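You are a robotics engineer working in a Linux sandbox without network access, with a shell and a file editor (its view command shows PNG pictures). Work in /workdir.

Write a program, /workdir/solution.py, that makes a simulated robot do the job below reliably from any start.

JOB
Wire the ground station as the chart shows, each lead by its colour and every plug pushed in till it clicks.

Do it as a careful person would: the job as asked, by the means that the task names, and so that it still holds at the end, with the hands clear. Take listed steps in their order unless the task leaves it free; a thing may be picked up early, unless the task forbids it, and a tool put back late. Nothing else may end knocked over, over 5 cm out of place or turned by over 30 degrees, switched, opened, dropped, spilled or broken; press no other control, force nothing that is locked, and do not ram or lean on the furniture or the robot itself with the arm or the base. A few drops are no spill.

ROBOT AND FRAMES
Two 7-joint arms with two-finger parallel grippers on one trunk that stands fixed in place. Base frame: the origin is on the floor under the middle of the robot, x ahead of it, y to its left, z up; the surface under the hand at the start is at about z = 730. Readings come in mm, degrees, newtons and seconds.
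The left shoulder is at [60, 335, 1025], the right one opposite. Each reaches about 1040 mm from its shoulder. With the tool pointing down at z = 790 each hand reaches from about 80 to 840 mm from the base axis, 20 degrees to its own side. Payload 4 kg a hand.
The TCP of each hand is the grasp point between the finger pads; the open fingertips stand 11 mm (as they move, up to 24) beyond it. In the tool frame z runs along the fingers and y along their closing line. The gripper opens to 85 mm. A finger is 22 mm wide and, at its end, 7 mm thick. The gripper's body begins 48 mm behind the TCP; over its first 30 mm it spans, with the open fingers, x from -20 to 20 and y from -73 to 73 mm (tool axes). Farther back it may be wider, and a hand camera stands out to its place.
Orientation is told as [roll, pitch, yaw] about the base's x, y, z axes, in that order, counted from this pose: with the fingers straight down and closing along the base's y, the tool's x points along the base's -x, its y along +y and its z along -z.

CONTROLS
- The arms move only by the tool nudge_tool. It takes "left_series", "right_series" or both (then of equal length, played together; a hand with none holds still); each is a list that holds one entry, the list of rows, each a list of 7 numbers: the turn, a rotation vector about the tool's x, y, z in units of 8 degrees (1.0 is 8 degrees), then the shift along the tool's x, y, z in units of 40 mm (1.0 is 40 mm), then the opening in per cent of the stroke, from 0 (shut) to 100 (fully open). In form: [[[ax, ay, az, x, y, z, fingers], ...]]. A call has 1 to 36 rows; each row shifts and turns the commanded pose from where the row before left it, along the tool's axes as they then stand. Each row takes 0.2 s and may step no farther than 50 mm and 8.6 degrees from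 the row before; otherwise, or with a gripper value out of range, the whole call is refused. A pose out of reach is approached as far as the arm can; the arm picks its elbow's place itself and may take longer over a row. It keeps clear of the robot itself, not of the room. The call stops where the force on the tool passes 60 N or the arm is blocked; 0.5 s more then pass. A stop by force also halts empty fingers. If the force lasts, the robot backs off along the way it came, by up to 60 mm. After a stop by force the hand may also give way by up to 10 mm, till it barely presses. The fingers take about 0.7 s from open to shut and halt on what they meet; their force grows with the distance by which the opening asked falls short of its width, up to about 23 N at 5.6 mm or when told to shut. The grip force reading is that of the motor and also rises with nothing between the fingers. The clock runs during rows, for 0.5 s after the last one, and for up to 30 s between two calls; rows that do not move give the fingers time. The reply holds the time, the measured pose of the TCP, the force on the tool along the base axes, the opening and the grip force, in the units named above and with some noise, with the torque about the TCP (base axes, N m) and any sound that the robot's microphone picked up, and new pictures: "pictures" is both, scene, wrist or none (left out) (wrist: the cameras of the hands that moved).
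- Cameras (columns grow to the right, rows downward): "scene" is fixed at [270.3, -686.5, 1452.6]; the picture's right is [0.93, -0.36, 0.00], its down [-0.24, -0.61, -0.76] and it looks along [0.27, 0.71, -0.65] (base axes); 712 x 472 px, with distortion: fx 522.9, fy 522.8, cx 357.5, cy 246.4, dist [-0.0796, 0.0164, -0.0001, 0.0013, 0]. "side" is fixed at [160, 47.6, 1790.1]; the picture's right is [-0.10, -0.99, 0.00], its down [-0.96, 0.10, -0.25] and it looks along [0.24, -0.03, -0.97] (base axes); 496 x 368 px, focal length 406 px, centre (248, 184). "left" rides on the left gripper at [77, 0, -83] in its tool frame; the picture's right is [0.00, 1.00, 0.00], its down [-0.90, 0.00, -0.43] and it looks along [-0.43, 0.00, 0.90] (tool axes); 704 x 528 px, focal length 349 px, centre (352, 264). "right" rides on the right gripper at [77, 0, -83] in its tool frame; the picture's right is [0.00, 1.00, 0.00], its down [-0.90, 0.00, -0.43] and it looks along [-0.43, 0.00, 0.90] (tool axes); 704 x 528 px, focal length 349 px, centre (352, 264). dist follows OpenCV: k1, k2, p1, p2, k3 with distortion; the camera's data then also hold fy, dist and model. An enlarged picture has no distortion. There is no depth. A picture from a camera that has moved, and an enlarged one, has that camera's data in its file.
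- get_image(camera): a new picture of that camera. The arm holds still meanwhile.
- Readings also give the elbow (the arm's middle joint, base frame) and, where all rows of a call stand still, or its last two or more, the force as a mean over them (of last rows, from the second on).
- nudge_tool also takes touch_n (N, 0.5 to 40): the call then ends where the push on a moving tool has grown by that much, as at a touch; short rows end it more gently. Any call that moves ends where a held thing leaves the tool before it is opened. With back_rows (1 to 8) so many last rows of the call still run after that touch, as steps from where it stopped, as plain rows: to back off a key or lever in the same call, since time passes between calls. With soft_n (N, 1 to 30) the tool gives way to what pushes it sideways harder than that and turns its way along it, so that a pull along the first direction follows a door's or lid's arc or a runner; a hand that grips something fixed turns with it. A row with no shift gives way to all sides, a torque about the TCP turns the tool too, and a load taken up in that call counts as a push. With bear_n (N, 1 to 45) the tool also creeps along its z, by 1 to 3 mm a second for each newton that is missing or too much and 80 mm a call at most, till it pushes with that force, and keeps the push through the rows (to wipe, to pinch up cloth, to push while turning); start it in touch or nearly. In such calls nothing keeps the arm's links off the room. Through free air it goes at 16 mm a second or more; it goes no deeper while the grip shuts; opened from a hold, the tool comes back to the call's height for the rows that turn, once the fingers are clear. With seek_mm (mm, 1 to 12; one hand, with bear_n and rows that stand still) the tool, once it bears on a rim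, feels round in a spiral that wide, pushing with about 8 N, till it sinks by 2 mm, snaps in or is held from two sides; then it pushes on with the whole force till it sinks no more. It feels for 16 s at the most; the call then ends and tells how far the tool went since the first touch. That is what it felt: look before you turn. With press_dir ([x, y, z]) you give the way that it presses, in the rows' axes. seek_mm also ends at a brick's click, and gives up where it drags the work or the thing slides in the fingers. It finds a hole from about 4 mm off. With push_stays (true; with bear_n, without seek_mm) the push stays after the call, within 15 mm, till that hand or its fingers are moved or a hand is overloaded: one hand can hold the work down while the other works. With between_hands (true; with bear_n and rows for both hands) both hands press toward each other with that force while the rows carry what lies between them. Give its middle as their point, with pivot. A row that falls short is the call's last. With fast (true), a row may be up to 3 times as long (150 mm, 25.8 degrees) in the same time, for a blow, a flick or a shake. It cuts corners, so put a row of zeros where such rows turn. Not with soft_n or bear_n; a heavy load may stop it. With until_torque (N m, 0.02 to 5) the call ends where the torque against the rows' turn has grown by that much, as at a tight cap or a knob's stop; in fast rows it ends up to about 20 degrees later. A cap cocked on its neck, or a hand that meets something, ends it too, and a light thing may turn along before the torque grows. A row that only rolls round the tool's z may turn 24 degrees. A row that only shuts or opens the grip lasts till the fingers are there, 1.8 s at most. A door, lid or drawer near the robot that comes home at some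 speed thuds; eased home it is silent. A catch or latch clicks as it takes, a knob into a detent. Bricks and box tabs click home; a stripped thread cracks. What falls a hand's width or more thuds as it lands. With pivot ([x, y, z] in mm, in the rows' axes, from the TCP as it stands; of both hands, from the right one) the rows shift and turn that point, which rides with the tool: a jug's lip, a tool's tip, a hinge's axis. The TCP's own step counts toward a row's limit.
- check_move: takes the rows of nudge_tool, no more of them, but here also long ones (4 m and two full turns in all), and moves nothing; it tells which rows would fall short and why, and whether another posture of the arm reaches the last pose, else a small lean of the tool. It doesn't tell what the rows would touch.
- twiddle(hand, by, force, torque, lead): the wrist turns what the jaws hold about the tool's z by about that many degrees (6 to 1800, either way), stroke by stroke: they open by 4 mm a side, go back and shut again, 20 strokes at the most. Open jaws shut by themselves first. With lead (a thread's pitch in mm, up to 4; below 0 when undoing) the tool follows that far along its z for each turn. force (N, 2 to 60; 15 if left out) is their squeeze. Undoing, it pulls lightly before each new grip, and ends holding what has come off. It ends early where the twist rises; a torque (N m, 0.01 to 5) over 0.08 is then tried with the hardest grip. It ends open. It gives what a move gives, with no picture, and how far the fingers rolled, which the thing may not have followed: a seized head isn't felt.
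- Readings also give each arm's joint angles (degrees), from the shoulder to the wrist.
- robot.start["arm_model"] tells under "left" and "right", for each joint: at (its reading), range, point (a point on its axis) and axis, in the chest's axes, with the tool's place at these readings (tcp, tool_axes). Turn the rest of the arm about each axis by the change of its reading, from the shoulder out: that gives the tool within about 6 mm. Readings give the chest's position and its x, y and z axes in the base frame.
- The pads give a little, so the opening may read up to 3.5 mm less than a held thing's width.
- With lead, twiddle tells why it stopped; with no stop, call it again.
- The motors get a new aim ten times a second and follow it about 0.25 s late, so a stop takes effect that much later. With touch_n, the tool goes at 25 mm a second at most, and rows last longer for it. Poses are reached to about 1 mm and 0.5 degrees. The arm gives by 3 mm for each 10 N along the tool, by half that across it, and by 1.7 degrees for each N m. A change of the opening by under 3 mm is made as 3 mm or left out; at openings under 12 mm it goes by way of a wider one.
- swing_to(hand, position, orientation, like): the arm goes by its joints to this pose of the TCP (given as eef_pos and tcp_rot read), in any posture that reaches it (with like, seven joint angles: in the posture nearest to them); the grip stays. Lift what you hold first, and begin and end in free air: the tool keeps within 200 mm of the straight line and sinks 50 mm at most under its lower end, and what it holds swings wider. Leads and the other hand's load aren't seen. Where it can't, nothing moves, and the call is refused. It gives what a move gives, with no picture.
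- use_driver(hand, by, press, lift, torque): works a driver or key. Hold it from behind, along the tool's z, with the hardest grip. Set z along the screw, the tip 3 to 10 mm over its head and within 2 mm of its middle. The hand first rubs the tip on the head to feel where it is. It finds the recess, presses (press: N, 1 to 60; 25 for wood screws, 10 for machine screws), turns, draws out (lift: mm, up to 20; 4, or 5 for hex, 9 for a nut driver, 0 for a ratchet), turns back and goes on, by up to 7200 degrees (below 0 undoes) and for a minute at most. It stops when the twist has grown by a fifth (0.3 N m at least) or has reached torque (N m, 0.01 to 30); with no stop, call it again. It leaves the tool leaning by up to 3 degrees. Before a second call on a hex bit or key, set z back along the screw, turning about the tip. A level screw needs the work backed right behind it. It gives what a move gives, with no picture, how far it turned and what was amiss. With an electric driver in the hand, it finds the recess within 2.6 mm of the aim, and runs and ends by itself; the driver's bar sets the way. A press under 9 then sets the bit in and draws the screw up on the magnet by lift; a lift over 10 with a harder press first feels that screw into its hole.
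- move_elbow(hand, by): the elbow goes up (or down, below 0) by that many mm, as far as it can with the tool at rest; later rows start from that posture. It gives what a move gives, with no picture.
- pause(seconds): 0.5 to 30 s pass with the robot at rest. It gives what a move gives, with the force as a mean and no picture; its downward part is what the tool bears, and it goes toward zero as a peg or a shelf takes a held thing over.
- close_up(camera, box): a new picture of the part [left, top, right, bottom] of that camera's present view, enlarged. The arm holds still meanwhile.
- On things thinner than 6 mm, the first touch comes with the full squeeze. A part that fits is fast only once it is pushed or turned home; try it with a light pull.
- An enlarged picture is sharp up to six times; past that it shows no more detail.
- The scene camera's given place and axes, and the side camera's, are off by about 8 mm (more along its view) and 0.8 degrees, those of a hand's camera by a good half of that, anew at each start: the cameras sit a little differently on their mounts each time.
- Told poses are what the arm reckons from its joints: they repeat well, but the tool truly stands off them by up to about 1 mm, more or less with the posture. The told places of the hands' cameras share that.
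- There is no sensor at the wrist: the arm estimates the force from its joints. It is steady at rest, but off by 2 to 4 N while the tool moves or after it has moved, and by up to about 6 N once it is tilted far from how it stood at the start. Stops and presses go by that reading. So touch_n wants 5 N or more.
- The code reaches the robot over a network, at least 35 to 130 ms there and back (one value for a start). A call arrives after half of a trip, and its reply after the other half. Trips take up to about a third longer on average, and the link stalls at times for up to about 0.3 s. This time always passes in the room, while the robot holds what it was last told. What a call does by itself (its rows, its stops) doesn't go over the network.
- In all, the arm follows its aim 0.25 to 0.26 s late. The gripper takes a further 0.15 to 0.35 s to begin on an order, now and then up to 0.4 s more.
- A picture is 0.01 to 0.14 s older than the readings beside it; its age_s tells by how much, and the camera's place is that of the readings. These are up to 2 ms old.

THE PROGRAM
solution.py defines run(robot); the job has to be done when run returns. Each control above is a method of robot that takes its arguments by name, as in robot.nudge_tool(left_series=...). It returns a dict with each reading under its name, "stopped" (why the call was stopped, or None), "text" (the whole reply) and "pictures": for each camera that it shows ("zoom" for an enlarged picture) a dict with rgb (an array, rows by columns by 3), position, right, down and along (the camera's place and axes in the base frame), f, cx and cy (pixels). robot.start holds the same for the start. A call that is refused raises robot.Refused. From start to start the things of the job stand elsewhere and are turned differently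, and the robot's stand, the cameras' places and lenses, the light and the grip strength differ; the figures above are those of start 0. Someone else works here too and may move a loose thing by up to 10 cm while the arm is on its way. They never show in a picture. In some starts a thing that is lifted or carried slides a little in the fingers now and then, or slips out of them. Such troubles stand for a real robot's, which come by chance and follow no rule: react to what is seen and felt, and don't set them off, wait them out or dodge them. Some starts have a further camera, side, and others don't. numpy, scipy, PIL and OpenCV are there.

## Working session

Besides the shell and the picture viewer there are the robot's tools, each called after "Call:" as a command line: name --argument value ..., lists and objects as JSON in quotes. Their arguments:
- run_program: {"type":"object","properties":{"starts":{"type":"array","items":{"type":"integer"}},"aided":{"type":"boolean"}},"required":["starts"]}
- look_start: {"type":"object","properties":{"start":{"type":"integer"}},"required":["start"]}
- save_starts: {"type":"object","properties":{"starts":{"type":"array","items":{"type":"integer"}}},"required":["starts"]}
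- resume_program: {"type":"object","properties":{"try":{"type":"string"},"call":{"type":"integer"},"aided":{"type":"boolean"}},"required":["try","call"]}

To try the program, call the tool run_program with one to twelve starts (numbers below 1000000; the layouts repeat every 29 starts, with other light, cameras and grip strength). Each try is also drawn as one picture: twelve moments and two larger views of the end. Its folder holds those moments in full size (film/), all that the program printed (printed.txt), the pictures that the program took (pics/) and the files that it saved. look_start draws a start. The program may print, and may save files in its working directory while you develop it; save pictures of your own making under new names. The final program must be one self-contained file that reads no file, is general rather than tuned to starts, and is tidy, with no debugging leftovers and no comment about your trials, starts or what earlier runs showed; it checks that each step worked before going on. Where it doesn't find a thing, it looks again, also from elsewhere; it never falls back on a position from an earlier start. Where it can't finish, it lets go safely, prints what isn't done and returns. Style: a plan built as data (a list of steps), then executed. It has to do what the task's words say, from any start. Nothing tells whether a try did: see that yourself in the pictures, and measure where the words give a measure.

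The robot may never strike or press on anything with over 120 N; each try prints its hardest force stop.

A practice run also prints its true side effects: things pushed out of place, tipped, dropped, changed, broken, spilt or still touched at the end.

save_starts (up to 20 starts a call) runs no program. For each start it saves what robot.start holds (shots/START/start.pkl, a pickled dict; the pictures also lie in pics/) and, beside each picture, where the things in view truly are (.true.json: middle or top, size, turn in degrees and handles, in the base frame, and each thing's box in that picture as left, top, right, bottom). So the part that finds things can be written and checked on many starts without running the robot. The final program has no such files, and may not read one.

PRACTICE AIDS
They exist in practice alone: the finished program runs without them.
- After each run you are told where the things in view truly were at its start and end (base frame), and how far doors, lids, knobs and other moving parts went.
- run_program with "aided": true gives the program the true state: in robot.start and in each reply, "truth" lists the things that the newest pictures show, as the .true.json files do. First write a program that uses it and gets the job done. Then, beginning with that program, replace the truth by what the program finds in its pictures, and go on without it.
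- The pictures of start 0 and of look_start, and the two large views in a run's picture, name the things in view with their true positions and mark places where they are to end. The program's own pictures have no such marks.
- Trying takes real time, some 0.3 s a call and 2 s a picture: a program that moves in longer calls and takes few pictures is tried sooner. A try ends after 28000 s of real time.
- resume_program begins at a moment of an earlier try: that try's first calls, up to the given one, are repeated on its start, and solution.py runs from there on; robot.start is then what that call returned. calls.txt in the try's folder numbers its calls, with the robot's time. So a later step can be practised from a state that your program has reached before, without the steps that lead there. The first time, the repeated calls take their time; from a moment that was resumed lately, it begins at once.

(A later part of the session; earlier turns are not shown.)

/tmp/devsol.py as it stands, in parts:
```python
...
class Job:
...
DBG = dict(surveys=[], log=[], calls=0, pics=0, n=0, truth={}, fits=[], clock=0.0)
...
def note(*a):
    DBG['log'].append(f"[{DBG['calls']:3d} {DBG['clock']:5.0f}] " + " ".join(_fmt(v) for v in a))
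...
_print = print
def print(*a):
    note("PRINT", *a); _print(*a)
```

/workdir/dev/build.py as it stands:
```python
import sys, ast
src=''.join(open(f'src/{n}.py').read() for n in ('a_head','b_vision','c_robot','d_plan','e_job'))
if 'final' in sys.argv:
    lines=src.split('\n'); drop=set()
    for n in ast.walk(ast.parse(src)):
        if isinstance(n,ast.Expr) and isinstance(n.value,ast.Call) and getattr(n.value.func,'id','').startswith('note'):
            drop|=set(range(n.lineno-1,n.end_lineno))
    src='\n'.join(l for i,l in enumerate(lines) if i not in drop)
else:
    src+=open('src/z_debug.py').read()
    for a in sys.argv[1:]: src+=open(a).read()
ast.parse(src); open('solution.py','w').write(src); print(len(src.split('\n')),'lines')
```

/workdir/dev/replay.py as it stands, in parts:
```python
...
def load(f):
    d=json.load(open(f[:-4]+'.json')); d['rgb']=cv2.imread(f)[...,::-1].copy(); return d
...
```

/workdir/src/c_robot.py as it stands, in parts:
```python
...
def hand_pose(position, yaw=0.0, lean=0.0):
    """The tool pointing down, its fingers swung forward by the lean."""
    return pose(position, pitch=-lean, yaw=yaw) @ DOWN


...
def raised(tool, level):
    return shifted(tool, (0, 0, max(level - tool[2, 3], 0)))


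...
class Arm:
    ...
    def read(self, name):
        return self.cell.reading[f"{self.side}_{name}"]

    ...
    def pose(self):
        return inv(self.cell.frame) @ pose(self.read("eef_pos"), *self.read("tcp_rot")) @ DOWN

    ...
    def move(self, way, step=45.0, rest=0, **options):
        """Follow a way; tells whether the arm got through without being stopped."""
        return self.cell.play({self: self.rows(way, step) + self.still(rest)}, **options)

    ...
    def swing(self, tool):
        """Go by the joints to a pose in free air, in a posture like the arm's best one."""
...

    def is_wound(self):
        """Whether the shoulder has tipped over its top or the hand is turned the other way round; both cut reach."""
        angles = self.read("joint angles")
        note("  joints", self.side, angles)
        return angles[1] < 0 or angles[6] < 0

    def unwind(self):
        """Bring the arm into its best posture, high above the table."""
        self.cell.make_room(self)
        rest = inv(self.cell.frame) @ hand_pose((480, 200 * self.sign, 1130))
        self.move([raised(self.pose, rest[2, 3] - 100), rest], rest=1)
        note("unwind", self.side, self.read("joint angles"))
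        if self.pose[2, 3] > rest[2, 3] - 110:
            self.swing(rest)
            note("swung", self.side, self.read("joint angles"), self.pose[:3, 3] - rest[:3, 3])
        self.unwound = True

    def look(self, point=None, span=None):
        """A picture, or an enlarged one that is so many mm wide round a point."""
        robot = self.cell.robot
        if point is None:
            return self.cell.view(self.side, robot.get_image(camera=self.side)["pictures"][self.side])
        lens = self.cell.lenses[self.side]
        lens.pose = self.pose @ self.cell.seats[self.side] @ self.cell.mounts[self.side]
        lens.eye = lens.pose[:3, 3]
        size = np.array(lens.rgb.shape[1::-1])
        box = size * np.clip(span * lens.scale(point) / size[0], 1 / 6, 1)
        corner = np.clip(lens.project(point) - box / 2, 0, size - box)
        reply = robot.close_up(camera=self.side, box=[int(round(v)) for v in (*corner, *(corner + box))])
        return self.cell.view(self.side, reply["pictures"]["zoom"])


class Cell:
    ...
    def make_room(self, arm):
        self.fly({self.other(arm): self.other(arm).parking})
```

Call:
run_program --starts '[5041,5017,5018,5029,5036,5037,5031,5038,5039,5044,5027,5025]'

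```text
start 5041: the program ran to its end; ended at 540 s after 313 calls; force stops 0; side effects: none; picture: runs/034_start5041/film.png
truly, at the start (base frame, mm): yellow lead middle [476.0, 54.0, 733.0]; yellow plug middle [540.0, 121.0, 736.0], turned -74.0 degrees; yellow plug middle [565.0, 30.0, 736.0], turned -74.0 degrees; red lead middle [457.0, 29.0, 734.0]; red plug middle [538.0, 70.0, 736.0], turned -94.0 degrees; red plug middle [528.0, -24.0, 736.0], turned -93.0 degrees; blue lead middle [418.0, -133.0, 733.0]; blue plug middle [507.0, -101.0, 736.0], turned -104.0 degrees; blue plug middle [481.0, -203.0, 736.0], turned -104.0 degrees; white lead middle [364.0, -58.0, 696.0]; white plug middle [514.0, 255.0, 736.0], turned -72.0 degrees; white plug middle [484.0, -370.0, 736.0], turned -100.0 degrees
truly, at the end (base frame, mm): yellow lead middle [535.0, 85.0, 762.0]; yellow plug middle [613.0, 140.0, 770.0], turned -90.0 degrees; yellow plug middle [613.0, 30.0, 770.0], turned -90.0 degrees; red lead middle [536.0, -88.0, 762.0]; red plug middle [611.0, -30.0, 770.0], turned -90.0 degrees; red plug middle [611.0, -145.0, 770.0], turned -90.0 degrees; blue lead middle [536.0, -273.0, 762.0]; blue plug middle [611.0, -205.0, 770.0], turned -90.0 degrees; blue plug middle [611.0, -340.0, 770.0], turned -90.0 degrees; white lead middle [474.0, -87.0, 739.0]; white plug middle [610.0, 200.0, 770.0], turned -90.0 degrees; white plug middle [610.0, -410.0, 769.0], turned -90.0 degrees
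the right arm could not swing: it found no way there; nothing moved
All leads are wired.

start 5017: the program ran to its end; ended at 492 s after 288 calls; force stops 0; side effects: none; picture: runs/034_start5017/film.png
truly, at the start (base frame, mm): yellow lead middle [346.0, 42.0, 733.0]; yellow plug middle [437.0, 58.0, 736.0], turned -111.0 degrees; yellow plug middle [403.0, -30.0, 736.0], turned -111.0 degrees; red lead middle [343.0, -30.0, 734.0]; red plug middle [421.0, 17.0, 736.0], turned -90.0 degrees; red plug middle [419.0, -78.0, 736.0], turned -91.0 degrees; blue lead middle [336.0, -245.0, 733.0]; blue plug middle [392.0, -169.0, 736.0], turned -70.0 degrees; blue plug middle [428.0, -267.0, 736.0], turned -70.0 degrees; white lead middle [323.0, 89.0, 733.0]; white plug middle [457.0, 404.0, 736.0], turned -90.0 degrees; white plug middle [454.0, -226.0, 736.0], turned -92.0 degrees
truly, at the end (base frame, mm): yellow lead middle [435.0, 135.0, 762.0]; yellow plug middle [513.0, 190.0, 770.0], turned -90.0 degrees; yellow plug middle [513.0, 80.0, 770.0], turned -90.0 degrees; red lead middle [436.0, -37.0, 762.0]; red plug middle [511.0, 20.0, 770.0], turned -90.0 degrees; red plug middle [511.0, -95.0, 770.0], turned -90.0 degrees; blue lead middle [436.0, -223.0, 761.0]; blue plug middle [511.0, -155.0, 770.0], turned -90.0 degrees; blue plug middle [511.0, -290.0, 770.0], turned -90.0 degrees; white lead middle [363.0, -38.0, 739.0]; white plug middle [510.0, 250.0, 770.0], turned -90.0 degrees; white plug middle [511.0, -360.0, 770.0], turned -90.0 degrees
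the right arm could not swing: it found no way there; nothing moved
the right arm could not swing: it found no way there; nothing moved
All leads are wired.

start 5018: the program ran to its end; ended at 589 s after 315 calls; force stops 0; side effects: none; picture: runs/034_start5018/film.png
truly, at the start (base frame, mm): yellow lead middle [374.0, 80.0, 733.0]; yellow plug middle [426.0, 156.0, 736.0], turned -65.0 degrees; yellow plug middle [466.0, 70.0, 736.0], turned -65.0 degrees; red lead middle [374.0, -67.0, 733.0]; red plug middle [437.0, -2.0, 736.0], turned -75.0 degrees; red plug middle [461.0, -94.0, 736.0], turned -75.0 degrees; blue lead middle [282.0, -197.0, 733.0]; blue plug middle [334.0, -122.0, 736.0], turned -69.0 degrees; blue plug middle [372.0, -203.0, 736.0], turned -59.0 degrees; white lead middle [265.0, -72.0, 708.0]; white plug middle [377.0, 259.0, 736.0], turned -74.0 degrees; white plug middle [400.0, -369.0, 736.0], turned -85.0 degrees
truly, at the end (base frame, mm): yellow lead middle [435.0, 135.0, 763.0]; yellow plug middle [513.0, 190.0, 770.0], turned -90.0 degrees; yellow plug middle [513.0, 80.0, 770.0], turned -90.0 degrees; red lead middle [436.0, -37.0, 763.0]; red plug middle [511.0, 20.0, 770.0], turned -90.0 degrees; red plug middle [511.0, -95.0, 770.0], turned -90.0 degrees; blue lead middle [437.0, -223.0, 756.0]; blue plug middle [511.0, -155.0, 770.0], turned -90.0 degrees; blue plug middle [511.0, -290.0, 770.0], turned -90.0 degrees; white lead middle [391.0, -42.0, 743.0]; white plug middle [510.0, 250.0, 770.0], turned -90.0 degrees; white plug middle [511.0, -360.0, 770.0], turned -90.0 degrees
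All leads are wired.

start 5029: the program ran to its end; ended at 447 s after 276 calls; force stops 0; side effects: none; picture: runs/034_start5029/film.png
truly, at the start (base frame, mm): yellow lead middle [435.0, 123.0, 733.0]; yellow plug middle [483.0, 202.0, 736.0], turned -63.0 degrees; yellow plug middle [527.0, 118.0, 736.0], turned -63.0 degrees; red lead middle [468.0, 18.0, 733.0]; red plug middle [555.0, 41.0, 736.0], turned -107.0 degrees; red plug middle [528.0, -50.0, 736.0], turned -107.0 degrees; blue lead middle [384.0, -179.0, 733.0]; blue plug middle [478.0, -167.0, 736.0], turned -117.0 degrees; blue plug middle [431.0, -261.0, 736.0], turned -117.0 degrees; white lead middle [400.0, 46.0, 730.0]; white plug middle [395.0, 377.0, 736.0], turned -77.0 degrees; white plug middle [534.0, -237.0, 736.0], turned -77.0 degrees
truly, at the end (base frame, mm): yellow lead middle [535.0, 135.0, 763.0]; yellow plug middle [613.0, 190.0, 770.0], turned -90.0 degrees; yellow plug middle [613.0, 80.0, 770.0], turned -90.0 degrees; red lead middle [536.0, -37.0, 762.0]; red plug middle [611.0, 20.0, 770.0], turned -90.0 degrees; red plug middle [611.0, -95.0, 770.0], turned -90.0 degrees; blue lead middle [536.0, -225.0, 761.0]; blue plug middle [611.0, -155.0, 770.0], turned -90.0 degrees; blue plug middle [611.0, -290.0, 770.0], turned -90.0 degrees; white lead middle [542.0, -50.0, 749.0]; white plug middle [610.0, 250.0, 770.0], turned -91.0 degrees; white plug middle [610.0, -360.0, 770.0], turned -90.0 degrees
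All leads are wired.

start 5036: the program ran to its end; ended at 640 s after 388 calls; force stops 0; side effects: none; picture: runs/034_start5036/film.png
truly, at the start (base frame, mm): yellow lead middle [408.0, 79.0, 733.0]; yellow plug middle [470.0, 147.0, 736.0], turned -73.0 degrees; yellow plug middle [498.0, 56.0, 737.0], turned -73.0 degrees; red lead middle [497.0, 75.0, 733.0]; red plug middle [578.0, 115.0, 736.0], turned -95.0 degrees; red plug middle [570.0, 20.0, 736.0], turned -95.0 degrees; blue lead middle [405.0, -170.0, 733.0]; blue plug middle [499.0, -162.0, 736.0], turned -118.0 degrees; blue plug middle [449.0, -254.0, 736.0], turned -118.0 degrees; white lead middle [512.0, 67.0, 734.0]; white plug middle [646.0, 382.0, 736.0], turned -96.0 degrees; white plug middle [576.0, -244.0, 736.0], turned -96.0 degrees
truly, at the end (base frame, mm): yellow lead middle [535.0, 136.0, 762.0]; yellow plug middle [613.0, 190.0, 770.0], turned -90.0 degrees; yellow plug middle [613.0, 80.0, 770.0], turned -90.0 degrees; red lead middle [536.0, -37.0, 763.0]; red plug middle [611.0, 20.0, 770.0], turned -90.0 degrees; red plug middle [611.0, -95.0, 770.0], turned -90.0 degrees; blue lead middle [536.0, -224.0, 759.0]; blue plug middle [611.0, -155.0, 770.0], turned -90.0 degrees; blue plug middle [611.0, -290.0, 770.0], turned -90.0 degrees; white lead middle [516.0, -49.0, 749.0]; white plug middle [610.0, 250.0, 770.0], turned -90.0 degrees; white plug middle [611.0, -360.0, 770.0], turned -90.0 degrees
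All leads are wired.

start 5037: the program ran to its end; ended at 454 s after 265 calls; force stops 0; side effects: none; picture: runs/034_start5037/film.png
truly, at the start (base frame, mm): yellow lead middle [539.0, 75.0, 733.0]; yellow plug middle [614.0, 129.0, 736.0], turned -86.0 degrees; yellow plug middle [621.0, 34.0, 736.0], turned -86.0 degrees; red lead middle [461.0, 77.0, 734.0]; red plug middle [552.0, 82.0, 737.0], turned -118.0 degrees; red plug middle [506.0, -2.0, 736.0], turned -119.0 degrees; blue lead middle [537.0, -237.0, 733.0]; blue plug middle [626.0, -204.0, 736.0], turned -103.0 degrees; blue plug middle [602.0, -306.0, 736.0], turned -103.0 degrees; white lead middle [445.0, -121.0, 732.0]; white plug middle [567.0, 198.0, 736.0], turned -88.0 degrees; white plug middle [586.0, -431.0, 736.0], turned -88.0 degrees
truly, at the end (base frame, mm): yellow lead middle [585.0, 85.0, 763.0]; yellow plug middle [663.0, 140.0, 770.0], turned -90.0 degrees; yellow plug middle [663.0, 30.0, 770.0], turned -90.0 degrees; red lead middle [586.0, -87.0, 762.0]; red plug middle [661.0, -30.0, 770.0], turned -90.0 degrees; red plug middle [661.0, -145.0, 770.0], turned -90.0 degrees; blue lead middle [586.0, -272.0, 760.0]; blue plug middle [661.0, -205.0, 770.0], turned -90.0 degrees; blue plug middle [661.0, -340.0, 770.0], turned -91.0 degrees; white lead middle [507.0, -111.0, 740.0]; white plug middle [660.0, 200.0, 770.0], turned -90.0 degrees; white plug middle [661.0, -410.0, 770.0], turned -90.0 degrees
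the right arm could not swing: it found no way there; nothing moved
the left arm could not swing: it found no way there; nothing moved
All leads are wired.

start 5031: the program ran to its end; ended at 545 s after 305 calls; force stops 0; side effects: none; picture: runs/034_start5031/film.png
truly, at the start (base frame, mm): yellow lead middle [349.0, 156.0, 733.0]; yellow plug middle [442.0, 155.0, 736.0], turned -122.0 degrees; yellow plug middle [392.0, 74.0, 736.0], turned -122.0 degrees; red lead middle [341.0, -52.0, 733.0]; red plug middle [409.0, 8.0, 736.0], turned -80.0 degrees; red plug middle [425.0, -86.0, 736.0], turned -80.0 degrees; blue lead middle [303.0, -193.0, 733.0]; blue plug middle [387.0, -149.0, 736.0], turned -96.0 degrees; blue plug middle [376.0, -253.0, 736.0], turned -96.0 degrees; white lead middle [249.0, -28.0, 649.0]; white plug middle [339.0, 279.0, 740.0], turned -62.0 degrees; white plug middle [358.0, -323.0, 740.0], turned -111.0 degrees; wiring chart middle [793.0, -85.0, 863.0], turned -103.0 degrees
truly, at the end (base frame, mm): yellow lead middle [435.0, 135.0, 762.0]; yellow plug middle [513.0, 190.0, 770.0], turned -90.0 degrees; yellow plug middle [513.0, 80.0, 770.0], turned -90.0 degrees; red lead middle [436.0, -38.0, 763.0]; red plug middle [511.0, 20.0, 770.0], turned -90.0 degrees; red plug middle [511.0, -95.0, 770.0], turned -90.0 degrees; blue lead middle [436.0, -223.0, 758.0]; blue plug middle [511.0, -155.0, 769.0], turned -90.0 degrees; blue plug middle [511.0, -290.0, 770.0], turned -90.0 degrees; white lead middle [356.0, -60.0, 740.0]; white plug middle [510.0, 250.0, 771.0], turned -90.0 degrees; white plug middle [511.0, -360.0, 770.0], turned -90.0 degrees
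All leads are wired.

start 5038: the program ran to its end; ended at 516 s after 322 calls; force stops 0; side effects: none; picture: runs/034_start5038/film.png
truly, at the start (base frame, mm): yellow lead middle [365.0, 159.0, 733.0]; yellow plug middle [428.0, 227.0, 736.0], turned -74.0 degrees; yellow plug middle [454.0, 136.0, 736.0], turned -74.0 degrees; red lead middle [414.0, -58.0, 733.0]; red plug middle [480.0, 5.0, 736.0], turned -78.0 degrees; red plug middle [500.0, -88.0, 736.0], turned -78.0 degrees; blue lead middle [347.0, -136.0, 736.0]; blue plug middle [425.0, -78.0, 737.0], turned -86.0 degrees; blue plug middle [426.0, -184.0, 737.0], turned -84.0 degrees; white lead middle [342.0, -9.0, 731.0]; white plug middle [412.0, 325.0, 736.0], turned -79.0 degrees; white plug middle [529.0, -295.0, 736.0], turned -79.0 degrees; wiring chart middle [838.0, 128.0, 863.0], turned -93.0 degrees
truly, at the end (base frame, mm): yellow lead middle [485.0, 185.0, 762.0]; yellow plug middle [563.0, 240.0, 770.0], turned -90.0 degrees; yellow plug middle [563.0, 130.0, 770.0], turned -90.0 degrees; red lead middle [486.0, 12.0, 762.0]; red plug middle [561.0, 70.0, 770.0], turned -90.0 degrees; red plug middle [561.0, -45.0, 770.0], turned -90.0 degrees; blue lead middle [486.0, -173.0, 762.0]; blue plug middle [561.0, -105.0, 770.0], turned -90.0 degrees; blue plug middle [561.0, -240.0, 770.0], turned -90.0 degrees; white lead middle [406.0, -9.0, 740.0]; white plug middle [560.0, 300.0, 771.0], turned -90.0 degrees; white plug middle [560.0, -310.0, 770.0], turned -90.0 degrees
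All leads are wired.

start 5039: the program ran to its end; ended at 484 s after 303 calls; force stops 0; side effects: none; picture: runs/034_start5039/film.png
truly, at the start (base frame, mm): yellow lead middle [307.0, 165.0, 733.0]; yellow plug middle [369.0, 234.0, 736.0], turned -73.0 degrees; yellow plug middle [397.0, 143.0, 736.0], turned -73.0 degrees; red lead middle [344.0, 2.0, 733.0]; red plug middle [390.0, 80.0, 736.0], turned -63.0 degrees; red plug middle [434.0, -4.0, 736.0], turned -62.0 degrees; blue lead middle [284.0, -201.0, 733.0]; blue plug middle [353.0, -136.0, 736.0], turned -80.0 degrees; blue plug middle [371.0, -239.0, 736.0], turned -80.0 degrees; white lead middle [218.0, -5.0, 713.0]; white plug middle [405.0, 289.0, 736.0], turned -94.0 degrees; white plug middle [301.0, -332.0, 736.0], turned -98.0 degrees; wiring chart middle [732.0, 49.0, 863.0], turned -73.0 degrees
truly, at the end (base frame, mm): yellow lead middle [385.0, 185.0, 763.0]; yellow plug middle [463.0, 240.0, 770.0], turned -90.0 degrees; yellow plug middle [463.0, 130.0, 770.0], turned -90.0 degrees; red lead middle [386.0, 12.0, 764.0]; red plug middle [461.0, 70.0, 770.0], turned -90.0 degrees; red plug middle [461.0, -45.0, 770.0], turned -89.0 degrees; blue lead middle [386.0, -173.0, 760.0]; blue plug middle [460.0, -105.0, 769.0], turned -90.0 degrees; blue plug middle [461.0, -240.0, 771.0], turned -90.0 degrees; white lead middle [307.0, -1.0, 740.0]; white plug middle [460.0, 300.0, 771.0], turned -90.0 degrees; white plug middle [460.0, -310.0, 771.0], turned -90.0 degrees
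All leads are wired.

start 5044: the program ran to its end; ended at 497 s after 284 calls; force stops 0; side effects: none; picture: runs/034_start5044/film.png
truly, at the start (base frame, mm): yellow lead middle [289.0, 223.0, 733.0]; yellow plug middle [352.0, 293.0, 736.0], turned -71.0 degrees; yellow plug middle [377.0, 201.0, 736.0], turned -72.0 degrees; red lead middle [304.0, 93.0, 733.0]; red plug middle [390.0, 122.0, 736.0], turned -103.0 degrees; red plug middle [369.0, 29.0, 736.0], turned -103.0 degrees; blue lead middle [232.0, -62.0, 736.0]; blue plug middle [315.0, -18.0, 737.0], turned -97.0 degrees; blue plug middle [305.0, -122.0, 737.0], turned -96.0 degrees; white lead middle [254.0, 41.0, 732.0]; white plug middle [414.0, 342.0, 736.0], turned -93.0 degrees; white plug middle [372.0, -287.0, 736.0], turned -94.0 degrees; wiring chart middle [691.0, 228.0, 863.0], turned -87.0 degrees
truly, at the end (base frame, mm): yellow lead middle [385.0, 235.0, 762.0]; yellow plug middle [463.0, 290.0, 770.0], turned -90.0 degrees; yellow plug middle [463.0, 180.0, 770.0], turned -90.0 degrees; red lead middle [385.0, 63.0, 764.0]; red plug middle [461.0, 120.0, 771.0], turned -90.0 degrees; red plug middle [461.0, 5.0, 770.0], turned -90.0 degrees; blue lead middle [386.0, -123.0, 762.0]; blue plug middle [461.0, -55.0, 770.0], turned -90.0 degrees; blue plug middle [461.0, -190.0, 770.0], turned -90.0 degrees; white lead middle [305.0, 45.0, 740.0]; white plug middle [460.0, 350.0, 771.0], turned -90.0 degrees; white plug middle [460.0, -260.0, 769.0], turned -90.0 degrees
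All leads are wired.

start 5027: the program ran to its end; ended at 440 s after 268 calls; force stops 0; side effects: none; picture: runs/034_start5027/film.png
truly, at the start (base frame, mm): yellow lead middle [384.0, 6.0, 735.0]; yellow plug middle [429.0, 86.0, 737.0], turned -62.0 degrees; yellow plug middle [479.0, 0.0, 736.0], turned -64.0 degrees; red lead middle [363.0, 4.0, 733.0]; red plug middle [453.0, 27.0, 736.0], turned -106.0 degrees; red plug middle [421.0, -63.0, 736.0], turned -106.0 degrees; blue lead middle [393.0, -197.0, 733.0]; blue plug middle [432.0, -111.0, 736.0], turned -58.0 degrees; blue plug middle [488.0, -200.0, 736.0], turned -58.0 degrees; white lead middle [334.0, -74.0, 732.0]; white plug middle [490.0, 232.0, 736.0], turned -94.0 degrees; white plug middle [440.0, -396.0, 736.0], turned -95.0 degrees
truly, at the end (base frame, mm): yellow lead middle [485.0, 135.0, 763.0]; yellow plug middle [563.0, 190.0, 770.0], turned -90.0 degrees; yellow plug middle [563.0, 80.0, 770.0], turned -90.0 degrees; red lead middle [486.0, -37.0, 762.0]; red plug middle [561.0, 20.0, 770.0], turned -90.0 degrees; red plug middle [561.0, -95.0, 770.0], turned -90.0 degrees; blue lead middle [486.0, -222.0, 758.0]; blue plug middle [561.0, -155.0, 769.0], turned -90.0 degrees; blue plug middle [561.0, -290.0, 769.0], turned -90.0 degrees; white lead middle [406.0, -60.0, 739.0]; white plug middle [560.0, 250.0, 770.0], turned -90.0 degrees; white plug middle [561.0, -360.0, 770.0], turned -90.0 degrees
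All leads are wired.

start 5025: the program ran to its end; ended at 451 s after 260 calls; force stops 0; side effects: none; picture: runs/034_start5025/film.png
truly, at the start (base frame, mm): yellow lead middle [393.0, 247.0, 733.0]; yellow plug middle [478.0, 282.0, 736.0], turned -99.0 degrees; yellow plug middle [464.0, 188.0, 736.0], turned -99.0 degrees; red lead middle [411.0, 47.0, 733.0]; red plug middle [486.0, 108.0, 736.0], turned -79.0 degrees; red plug middle [488.0, 1.0, 737.0], turned -87.0 degrees; blue lead middle [423.0, -39.0, 734.0]; blue plug middle [516.0, -35.0, 736.0], turned -121.0 degrees; blue plug middle [464.0, -125.0, 736.0], turned -122.0 degrees; white lead middle [309.0, 40.0, 690.0]; white plug middle [408.0, 360.0, 737.0], turned -76.0 degrees; white plug middle [470.0, -262.0, 736.0], turned -104.0 degrees; wiring chart middle [794.0, 213.0, 863.0], turned -92.0 degrees
truly, at the end (base frame, mm): yellow lead middle [485.0, 235.0, 763.0]; yellow plug middle [563.0, 290.0, 770.0], turned -90.0 degrees; yellow plug middle [563.0, 180.0, 770.0], turned -90.0 degrees; red lead middle [487.0, 67.0, 757.0]; red plug middle [561.0, 120.0, 770.0], turned -89.0 degrees; red plug middle [561.0, 5.0, 770.0], turned -90.0 degrees; blue lead middle [486.0, -122.0, 758.0]; blue plug middle [560.0, -55.0, 768.0], turned -90.0 degrees; blue plug middle [561.0, -190.0, 770.0], turned -90.0 degrees; white lead middle [406.0, 40.0, 739.0]; white plug middle [560.0, 350.0, 769.0], turned -90.0 degrees; white plug middle [560.0, -260.0, 770.0], turned -90.0 degrees
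All leads are wired.
```

```bash
cd /workdir; grep -B3 "could not swing" runs/034_*/log.txt | cut -c6-260 | head -30; echo; cat runs/034_*/log.txt | grep "reply" | sed 's/^\[[^]]*\]//; s/row [0-9]*//' | cut -c1-150 | sort | uniq -c | sort -rn | head; echo; grep -h "  text" runs/034_*/log.txt | sed 's/^\[[^]]*\]//; s/[0-9.]\+/N/g' | cut -c1-150 | sort | uniq -c | sort -rn | head -12; grep -c "unwind" runs/034_*/log.txt | tr '\n' ' '; grep -h "swung" runs/034_*/log.txt | cut -c12-100 | head -8
```

```text
034_start5017/log.txt-[ 73   118] places [(0.0, 18.0, 0.0, 26.0, 0.0, 0.0), (1.8, 15.0, 0.0, 26.0, 0.0, 0.0)]
034_start5017/log.txt-[ 73   118]   joints right [50.6, 38.6, 41.9, 75.1, 153.1, -85.6, -8.5]
034_start5017/log.txt-[ 74   122] unwind right [47.8, 20.3, 47.7, 71.4, 165.0, -94.3, -3.0]
034_start5017/log.txt:[ 75   122] PRINT the right arm could not swing: it found no way there; nothing moved

034_start5017/log.txt-[ 92   154]   joints left [-81.2, 46.2, -95.6, 83.8, 46.6, 98.3, 172.0]
034_start5017/log.txt-[ 92   154]   joints right [69.0, 33.5, 61.3, 92.5, 149.5, -72.5, -2.4]
034_start5017/log.txt-[ 93   156] unwind right [55.9, 24.5, 64.1, 71.4, 158.1, -96.8, 3.6]
034_start5017/log.txt:[ 94   156] PRINT the right arm could not swing: it found no way there; nothing moved

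034_start5037/log.txt-[174   307] ends [('y', ' AV IN', 0, {}), ('y', 'AV OUT', 0, {}), ('r', 'r 12 V', -8, {})] -> receiver 12 V
034_start5037/log.txt-[175   314]   text ['right hand out of reach, approached as far as the arm can: row 10 (row 10: joint 4, 6 at its end (1 is at the shoulder); short by 9.0 mm and 0.0 degrees)']
034_start5037/log.txt-[176   316]   text ['right hand out of reach, approached as far as the arm can: row 1 (row 1: joint 4, 6 at its end (1 is at the shoulder); short by 25.0 mm and 0.0 degrees)']
034_start5037/log.txt:[177   316] PRINT the right arm could not swing: it found no way there; nothing moved

034_start5037/log.txt-[227   398] ends [('y', 'AV OUT', -8, {})] -> receiver AV OUT
034_start5037/log.txt-[228   401]   text ['left hand out of reach, approached as far as the arm can: row 3 (row 3: joint 4, 6 at its end (1 is at the shoulder); short by 32.0 mm and 0.0 degrees)']
034_start5037/log.txt-[229   403]   text ['left hand out of reach, approached as far as the arm can: row 1 (row 1: joint 4, 6 at its end (1 is at the shoulder); short by 30.0 mm and 0.0 degrees)']
034_start5037/log.txt:[230   403] PRINT the left arm could not swing: it found no way there; nothing moved

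034_start5041/log.txt-[203   354] ends [('y', ' AV IN', 193, {'r': 267}), ('y', 'AV OUT', 216, {'r': 50}), ('r', 'r 12 V', 1, {})] -> receiver 12 V
034_start5041/log.txt-[204   362]   text ['right hand out of reach, approached as far as the arm can: row 12 (row 12: joint 4, 6 at its end (1 is at the shoulder); short by 31.0 mm and 0.0 degrees)']
034_start5041/log.txt-[205   364]   text ['right hand out of reach, approached as far as the arm can: row 1 (row 1: joint 4, 6 at its end (1 is at the shoulder); short by 30.0 mm and 0.0 degrees)']
034_start5041/log.txt:[206   364] PRINT the right arm could not swing: it found no way there; nothing moved

     96    reply  snap
     60    reply stopped in  (left hand): the force on the tool changed by as much as was asked; the commanded pose now li 
     45    reply stopped in  (right hand): the force on the tool changed by as much as was asked; the commanded pose now l 
      1    reply stopped in  (left hand): the force on the tool changed by as much as was asked; the commanded pose now l 

      4    text ['right hand out of reach, approached as far as the arm can: row N (row N: joint N, N at its end (N is at the shoulder); short by N mm and N d
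      2    text ['left hand out of reach, approached as far as the arm can: row N (row N: joint N, N at its end (N is at the shoulder); short by N mm and N de
runs/034_start5017/log.txt:2 runs/034_start5018/log.txt:0 runs/034_start5025/log.txt:1 runs/034_start5027/log.txt:0 runs/034_start5029/log.txt:0 runs/034_start5031/log.txt:0 runs/034_start5036/log.txt:0 runs/034_start5037/log.txt:0 runs/034_start5038/log.txt:0 runs/034_start5039/log.txt:2 runs/034_start5041/log.txt:0 runs/034_start5044/log.txt:0  swung right [47.8, 20.3, 47.7, 71.4, 165.0, -94.3, -3.0] [-0.1 -0.2  0.6]
 swung right [55.9, 24.5, 64.1, 71.4, 158.1, -96.8, 3.6] [0.5 0.7 0.8]
 swung left [-16.6, 26.7, -58.7, 68.8, 22.7, 96.3, 143.2] [ 0.   0.1 -0.3]
 swung left [-17.1, 26.6, -59.4, 69.0, 22.9, 96.1, 143.2] [-0.4  0.3 -0.1]
 swung left [-17.0, 26.7, -59.4, 69.0, 23.1, 96.2, 143.2] [-0.3  0.3  0. ]
```

```bash
cd /workdir && grep "joints right\|check right\|move right" runs/034_start5017/log.txt | cut -c1-170 | head -40; cat runs/03[04]_*/log.txt | grep "  joints" | awk -F'[][,]' '{ if ($9<0) print FILENAME, $0}' | wc -l; for r in runs/03[04]_*; do echo -n "$(grep '  joints' $r/log.txt | awk -F'[][,]' '$9<0' | wc -l) "; done
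```

```text
[ 18    14]   joints right [-57.2, 36.3, -97.9, 123.3, 53.9, 61.2, 113.7]
[ 27    34]   joints right [-22.3, 54.0, -77.2, 76.7, 44.5, 94.0, 130.3]
[ 28    34] check right every row is in reach
[ 28    34] move right lean -30.00 yaw -35.00 cost 12.94 open 34 None
[ 28    34]   joints right [-22.3, 54.0, -77.2, 76.7, 44.5, 94.0, 130.3]
[ 29    34] check right every row is in reach
[ 29    34] move right lean -30.00 yaw -35.00 cost 12.36 open 34 None
[ 29    34]   joints right [-22.3, 54.0, -77.2, 76.7, 44.5, 94.0, 130.3]
[ 30    34] check right every row is in reach
[ 30    34] move right lean -30.00 yaw -33.10 cost 12.41 open 34 None
[ 30    34]   joints right [-22.3, 54.0, -77.2, 76.7, 44.5, 94.0, 130.3]
[ 31    34] check right every row is in reach
[ 31    34] move right lean -10.00 yaw -1.75 cost 11.23 open 34 ([ -62. -580.    6.] -33.10)
[ 39    56]   joints right [-48.0, 33.0, -80.0, 111.5, 46.7, 65.0, 96.7]
[ 47    70]   joints right [-33.7, 55.4, -79.3, 76.4, 47.5, 97.1, 140.6]
[ 48    70] check right every row is in reach
[ 48    70] move right lean -30.00 yaw -34.96 cost 10.23 open 34 None
[ 65   104]   joints right [32.3, 20.1, 49.3, 104.4, 162.7, -63.0, 23.3]
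[ 73   118]   joints right [50.6, 38.6, 41.9, 75.1, 153.1, -85.6, -8.5]
[ 76   122] check right every row is in reach
[ 76   122] move right lean -25.00 yaw -0.78 cost -1.25 open 26 None
[ 92   154]   joints right [69.0, 33.5, 61.3, 92.5, 149.5, -72.5, -2.4]
[120   206]   joints right [5.8, 22.6, 62.4, 86.7, 159.8, -82.9, 57.4]
[150   262]   joints right [47.1, 22.6, 57.0, 104.1, 159.1, -65.0, 16.8]
[158   275]   joints right [51.1, 33.6, 51.3, 88.2, 153.6, -81.3, 4.2]
[159   275] check right every row is in reach
[159   275] move right lean -16.00 yaw 45.01 cost 1.31 open 26 None
[176   310]   joints right [67.6, 31.5, 66.6, 98.2, 149.6, -70.5, 6.3]
[202   353]   joints right [7.6, 23.9, 66.0, 86.7, 158.0, -83.7, 59.3]
[220   384]   joints right [7.8, 23.3, 65.7, 87.3, 158.6, -82.8, 58.8]
[247   434]   joints right [6.6, 22.6, 63.1, 87.0, 159.9, -82.7, 57.3]
12
0 0 2 0 0 0 0 0 0 0 0 0 10 0 0 0 0 0 0 0 0 0 0 0 
```

Call:
save_starts --starts '[5017,6001,6002,6003,6004,6005,6006,6007,6008,6009,6010,6011,6012,6013,6014,6015,6016,6017,6018,6019]'

```text
shots/5017: start.pkl, pics/000_scene.true.json, pics/000_right.true.json, pics/000_left.true.json, pics/000_side.true.json
shots/6001: start.pkl, pics/000_scene.true.json, pics/000_right.true.json, pics/000_left.true.json, pics/000_side.true.json
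shots/6002: start.pkl, pics/000_scene.true.json, pics/000_right.true.json, pics/000_left.true.json, pics/000_side.true.json
shots/6003: start.pkl, pics/000_scene.true.json, pics/000_right.true.json, pics/000_left.true.json, pics/000_side.true.json
shots/6004: start.pkl, pics/000_scene.true.json, pics/000_right.true.json, pics/000_left.true.json, pics/000_side.true.json
shots/6005: start.pkl, pics/000_scene.true.json, pics/000_right.true.json, pics/000_left.true.json, pics/000_side.true.json
shots/6006: start.pkl, pics/000_scene.true.json, pics/000_right.true.json, pics/000_left.true.json, pics/000_side.true.json
shots/6007: start.pkl, pics/000_scene.true.json, pics/000_right.true.json, pics/000_left.true.json, pics/000_side.true.json
shots/6008: start.pkl, pics/000_scene.true.json, pics/000_right.true.json, pics/000_left.true.json, pics/000_side.true.json
shots/6009: start.pkl, pics/000_scene.true.json, pics/000_right.true.json, pics/000_left.true.json, pics/000_side.true.json
shots/6010: start.pkl, pics/000_scene.true.json, pics/000_right.true.json, pics/000_left.true.json, pics/000_side.true.json
shots/6011: start.pkl, pics/000_scene.true.json, pics/000_right.true.json, pics/000_left.true.json, pics/000_side.true.json
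shots/6012: start.pkl, pics/000_scene.true.json, pics/000_right.true.json, pics/000_left.true.json, pics/000_side.true.json
shots/6013: start.pkl, pics/000_scene.true.json, pics/000_right.true.json, pics/000_left.true.json, pics/000_side.true.json
shots/6014: start.pkl, pics/000_scene.true.json, pics/000_right.true.json, pics/000_left.true.json, pics/000_side.true.json
shots/6015: start.pkl, pics/000_scene.true.json, pics/000_right.true.json, pics/000_left.true.json, pics/000_side.true.json
shots/6016: start.pkl, pics/000_scene.true.json, pics/000_right.true.json, pics/000_left.true.json, pics/000_side.true.json
shots/6017: start.pkl, pics/000_scene.true.json, pics/000_right.true.json, pics/000_left.true.json, pics/000_side.true.json
shots/6018: start.pkl, pics/000_scene.true.json, pics/000_right.true.json, pics/000_left.true.json, pics/000_side.true.json
shots/6019: start.pkl, pics/000_scene.true.json, pics/000_right.true.json, pics/000_left.true.json, pics/000_side.true.json
```

```bash
cd /workdir && python3 - <<'E'
def sub(p, old, new):
    s=open(p).read(); assert s.count(old)==1, (p, old, s.count(old)); open(p,'w').write(s.replace(old,new))
p='src/c_robot.py'; s=open(p).read()
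old=s[s.index('    def is_wound(self):'):s.index('    def look(self, point=None, span=None):')]
sub(p, old, '''    def is_wound(self):
        """Whether the shoulder, the wrist or the hand has gone over to its other side, which cuts the arm's reach."""
        angles = self.read("joint angles")
        note("  joints", self.side, angles)
        return min(angles[1], angles[5], angles[6]) < 0

    def unwind(self):
        """Bring the arm into its best posture, high above the table. A wrist changes sides where it is straight."""
        self.cell.make_room(self)
        rest = inv(self.cell.frame) @ hand_pose((480, 200 * self.sign, 1130))
        straight = inv(self.cell.frame) @ hand_pose((530, 300 * self.sign, 1160), lean=60)
        self.move([raised(self.pose, rest[2, 3] - 100), rest], rest=1)
        note("unwind", self.side, self.read("joint angles"))
        if self.pose[2, 3] > rest[2, 3] - 110:
            if self.read("joint angles")[5] < 0:
                self.swing(straight)
                note("straight", self.side, self.read("joint angles"))
            self.swing(rest)
            note("swung", self.side, self.read("joint angles"), self.pose[:3, 3] - rest[:3, 3])
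        self.unwound = True

''')
E
cat > dev/x_probe.py <<'E'

def run(robot):
    a = robot.get_image(camera='left'); b = robot.get_image(camera='right')
    r = robot.pause(seconds=0.5)
    class R:
        Refused = robot.Refused
        start = {**r, 'pictures': {**a['pictures'], **b['pictures']}}
        def __getattr__(s, n): return getattr(robot, n)
    job = Job(R()); cell = job.cell
    cell.arms[1].unwind()
    _print("\n".join(DBG['log']), cell.reading['right_elbow'])
E
python3 dev/build.py dev/x_probe.py; python3 -c "
import pickle,glob
for f in sorted(glob.glob('shots/[3-6]???/start.pkl')):
    s=pickle.load(open(f,'rb'))
    print(f.split('/')[1], [round(a) for a in s['left_joint angles']], [round(a) for a in s['right_joint angles']])
" | awk '/, -[0-9]*\]|, -[0-9]*, [0-9-]*\]/'
```

```text
1717 lines
3018 [36, 30, 66, 81, -28, 86, -152] [-3, 31, -40, 74, 20, 82, 144]
3042 [16, 20, 32, 85, -11, 78, -163] [36, 16, -9, 83, 2, 81, 135]
6001 [28, 25, 54, 87, -20, 79, -152] [36, 17, -8, 90, 2, 73, 136]
6009 [27, 37, 67, 80, -34, 85, -142] [11, 20, -27, 77, 9, 84, 142]
```

Call:
resume_program --try "034_start5017" --call 65

```text
start 5017: the program ran to its end; ended at 122 s after 6 calls; force stops 0; side effects: none; picture: runs/036_start5017/film.png
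truly, at the start (base frame, mm): yellow lead middle [346.0, 42.0, 733.0]; yellow plug middle [437.0, 58.0, 736.0], turned -111.0 degrees; yellow plug middle [403.0, -30.0, 736.0], turned -111.0 degrees; red lead middle [343.0, -30.0, 734.0]; red plug middle [421.0, 17.0, 736.0], turned -90.0 degrees; red plug middle [419.0, -78.0, 736.0], turned -91.0 degrees; blue lead middle [336.0, -245.0, 733.0]; blue plug middle [392.0, -169.0, 736.0], turned -70.0 degrees; blue plug middle [428.0, -267.0, 736.0], turned -70.0 degrees; white lead middle [323.0, 89.0, 733.0]; white plug middle [457.0, 404.0, 736.0], turned -90.0 degrees; white plug middle [454.0, -226.0, 736.0], turned -92.0 degrees
truly, at the end (base frame, mm): yellow lead middle [346.0, 42.0, 733.0]; yellow plug middle [437.0, 58.0, 736.0], turned -111.0 degrees; yellow plug middle [403.0, -30.0, 736.0], turned -111.0 degrees; red lead middle [343.0, -30.0, 736.0]; red plug middle [421.0, 17.0, 736.0], turned -90.0 degrees; red plug middle [419.0, -78.0, 736.0], turned -91.0 degrees; blue lead middle [336.0, -245.0, 733.0]; blue plug middle [392.0, -169.0, 736.0], turned -70.0 degrees; blue plug middle [428.0, -267.0, 736.0], turned -71.0 degrees; white lead middle [358.0, -4.0, 738.0]; white plug middle [448.0, 387.0, 736.0], turned -45.0 degrees; white plug middle [511.0, -360.0, 770.0], turned -90.0 degrees
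[  0   108] unwind right [47.0, 20.5, 46.4, 71.1, 165.3, -94.4, -3.7]
[  0   118] straight right [-69.3, 41.3, -124.0, 123.4, 93.3, 66.5, 96.5]
[  0   122] swung right [-17.2, 26.7, -59.6, 69.0, 23.0, 96.2, 143.2] [-0.6 -0.3  0.2] [233.1, -393.1, 1403.0]
```

```bash
cd /workdir && python3 dev/build.py final && cp solution.py dev/final_c.py && rm -rf src_v5 && cp -r src src_v5 && awk 'length>120{print FILENAME": "FNR}' solution.py; python3 -m pyflakes solution.py 2>/dev/null; grep -n "note\|DBG\|open(\|pickle\|truth" solution.py; diff dev/final_b.py solution.py
```

```text
1584 lines
198,203c198,209
< def table_colour(view):
<     """The colour of the bare table in a picture, or None if it shows too little of it."""
<     pixels = view.rgb[::3, ::3].reshape(-1, 3) + 6.0
<     red, blue = np.log(pixels[:, 0] / pixels[:, 1]), np.log(pixels[:, 2] / pixels[:, 1])
<     beige = (red > -0.05) & (red < 0.35) & (blue > -0.6) & (red - blue > 0.08) & (pixels[:, 1] > 45)
<     return np.median(pixels[beige], 0) if beige.mean() > 0.05 else None
---
> def table_colour(view, usable):
>     """The colour of the table before the units, or None if a picture shows too little of it."""
>     pixels = view.project(lattice(np.arange(-180, -15, 4), np.arange(-720, 110, 4), [0])[:, :, 0])
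>     shown = lookup(usable, pixels) > 0.99
>     return np.median(lookup(view.rgb, pixels)[shown], 0) + 6.0 if shown.sum() > 400 else None
> 
> 
> def exposure(view, table):
>     """How much brighter than in its known colour the table shows in a picture."""
>     red, green, blue = np.log((view.rgb[::3, ::3].reshape(-1, 3) + 6.0) / table).T
>     alike = (np.hypot(red - green, blue - green) < 0.16) & (green > -1.1)
>     return np.exp(np.median(green[alike])) if alike.mean() > 0.05 else 1.0
586a593
> POSTURE = [-15, 28, -60, 70, 25, 95, 143]        # joint angles with the elbow up and outward; both arms mirror them
641c648
<         self.posture = list(start[side + "_joint angles"])
---
>         self.unwound = False         # whether the arm has been brought into its best posture since the last survey
690a698,706
>     def first_within_reach(self, moves):
>         """The first of the moves that the robot's own check lets through, if need be from the arm's best posture."""
>         if self.unwound or not self.is_wound():
>             move = next((move for move in moves if self.can_follow(move.way)), None)
>             if move is not None or self.unwound:
>                 return move
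>         self.unwind()
>         return self.first_within_reach(moves)
> 
695,699c711,720
<     def travel(self, way, step=45.0, rest=0, **options):
<         through = self.move(way, step, rest, **options)
<         if through and not self.is_at(way[-1]) and self.is_at(way[-1], 40, 15):
<             through = self.move(way[-1:], step, 2, **options)
<         if not through or not self.is_at(way[-1]):
---
>     def travel(self, way, step=45.0, rest=0):
>         if not self.move(way, step, rest):
>             raise Trouble(f"the {self.side} hand was stopped on its way")
>         self.arrive(way[-1], step)
> 
>     def arrive(self, tool, step, **options):
>         """See that a move has ended at its pose, and finish it if it fell a little short."""
>         if not self.is_at(tool) and self.is_at(tool, 40, 15):
>             self.move([tool], step, 2, **options)
>         if not self.is_at(tool):
728c749
<         """Go by the joints to a pose in free air, in a posture like the arm's first one."""
---
>         """Go by the joints to a pose in free air, in a posture like the arm's best one."""
733c754
<                                                     orientation=angles.tolist(), like=self.posture))
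---
>                                                     orientation=angles.tolist(), like=POSTURE))
736a758,762
>     def is_wound(self):
>         """Whether the shoulder, the wrist or the hand has gone over to its other side, which cuts the arm's reach."""
>         angles = self.read("joint angles")
>         return min(angles[1], angles[5], angles[6]) < 0
> 
738,744c764,773
<         """Bring back a shoulder that has tipped over its top, as its first joint would soon come to its end."""
<         if self.read("joint angles")[1] < 0:
<             self.cell.make_room(self)
<             rest = inv(self.cell.frame) @ hand_pose((430, 330 * self.sign, 1130))
<             self.move([raised(self.pose, rest[2, 3] - 100), rest], rest=1)
<             if self.read("joint angles")[1] < 0 and self.pose[2, 3] > rest[2, 3] - 110:
<                 self.swing(rest)
---
>         """Bring the arm into its best posture, high above the table. A wrist changes sides where it is straight."""
>         self.cell.make_room(self)
>         rest = inv(self.cell.frame) @ hand_pose((480, 200 * self.sign, 1130))
>         straight = inv(self.cell.frame) @ hand_pose((530, 300 * self.sign, 1160), lean=60)
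>         self.move([raised(self.pose, rest[2, 3] - 100), rest], rest=1)
>         if self.pose[2, 3] > rest[2, 3] - 110:
>             if self.read("joint angles")[5] < 0:
>                 self.swing(straight)
>             self.swing(rest)
>         self.unwound = True
777c806
<     def colours(self, view, learn=False):
---
>     def colours(self, view, usable, learn):
779,782c808,811
<         seen, known = table_colour(view), self.tables[view.side]
<         if seen is not None and learn:
<             known = self.tables[view.side] = seen
<         return colour_maps(view, known if seen is None else known * seen[1] / known[1])
---
>         seen = table_colour(view, usable) if learn else None
>         if seen is not None:
>             self.tables[view.side] = seen
>         return colour_maps(view, self.tables[view.side] * exposure(view, self.tables[view.side]))
830a860
> BARRED = 1000.0          # one with this penalty would catch a cord that hangs in the air
851c881
< def finger_places(plug, lead, sight):
---
> def finger_places(plug, lead, sight, wired):
865a896,899
>     hanging = taken & (retreat > 0)
>     for socket, colour in wired.items():
>         hanging |= taken & (ground.maps[colour] > 0.5) & (norm(ground.points - socket_point(socket), axis=-1) < 150)
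>     from_hanging = ground.distance_from(hanging)
869c903,904
<         to_cords = ground.read(from_cords, finger_prints(plug, lead.width, back, aside, opening, 7.5))
---
>         prints = finger_prints(plug, lead.width, back, aside, opening, 7.5)
>         to_cords, to_hanging = ground.read(from_cords, prints), ground.read(from_hanging, prints)
872c907,908
<         for lift, gaps in ((0.0, np.append(to_cords, to_bodies)), (CORD, to_bodies)):
---
>         penalty += BARRED * (to_hanging.min() < 0.2)
>         for lift, gaps in ((0.0, np.append(to_cords, to_bodies)), (CORD, np.append(to_hanging, to_bodies))):
881,882c917,918
<     def __init__(self, sights, wired):
<         self.sights, self.wired = sights, wired
---
>     def __init__(self, sights, wired, phantoms):
>         self.sights, self.wired, self.phantoms = sights, wired, phantoms
906c942,943
<         plugs = [plug for score, plug in self.ground.plugs(colour, len(free)) if score > 0.72]
---
>         plugs = [plug for score, plug in self.ground.plugs(colour, len(free) + len(self.phantoms))
>                  if score > 0.72 and all(norm(plug[:3, 3] - point) > 10 for point in self.phantoms)][:len(free)]
936c973
<         place = finger_places(end.plug, LEADS[end.colour], self.sight_of(end.plug))[0]
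---
>         place = finger_places(end.plug, LEADS[end.colour], self.sight_of(end.plug), self.wired)[0]
1162d1198
<             arm.unwind()
1168,1170c1204,1206
<             for move in list(kinds.values())[:checks]:
<                 if arm.can_follow(move.way):
<                     return move
---
>             move = arm.first_within_reach(list(kinds.values())[:checks])
>             if move is not None:
>                 return move
1189a1226,1227
>         self.snagged = set()             # leads that held the hand back when their plug was carried
>         self.phantoms = []               # places where a survey showed a plug, but a closer look did not
1227c1265
<         return Sight(view, self.cell.colours(view, learn=point is None), usable)
---
>         return Sight(view, self.cell.colours(view, usable, learn=point is None), usable)
1233,1234c1271,1273
<             arm.opening = STROKE
<             arm.unwind()
---
>             arm.opening, arm.unwound = STROKE, False
>             if arm.is_wound():
>                 arm.unwind()
1244c1283
<             survey = Survey(sights, self.wired)
---
>             survey = Survey(sights, self.wired, self.phantoms)
1265a1305
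>             self.phantoms.append(point)
1284a1325
>         self.phantoms.clear()
1311c1352
<             way = [clear, shifted(clear, (0, 0, min(1.5 - skin[:, 2].min(), 0)))]
---
>             way = [clear, shifted(clear, (0, 0, min(CORD + 1.5 - skin[:, 2].min(), 0)))]
1344c1385,1386
<         arm.travel(carry_way(arm.pose, grip, move.hold.retreat, target), step=20, rest=1, touch_n=12)
---
>         way = carry_way(arm.pose, grip, move.hold.retreat, target)
>         through = arm.move(way, step=20, rest=1, touch_n=12)
1345a1388,1391
>         if not through:
>             self.snagged.add(colour)
>             raise Trouble(f"the {colour} lead has snagged")
>         arm.arrive(way[-1], step=20, touch_n=12)
1394a1441
>         self.snagged.discard(end.colour)
1441a1489
>                 self.phantoms.clear()
1456c1504
<         if end.plug is not None and not (may_pull and survey.is_trapped(end)):
---
>         if end.plug is not None and not (may_pull and (survey.is_trapped(end) or colour in self.snagged)):
1458,1459c1506,1508
<             places = finger_places(plug, lead, sight)
<             places = [place for place in places if place.penalty < (CROWDED if may_pull else places[0].penalty + 30)]
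---
>             places = finger_places(plug, lead, sight, self.wired)
>             limit = CROWDED if may_pull else min(places[0].penalty + 30, BARRED)
>             places = [place for place in places if place.penalty < limit]
```

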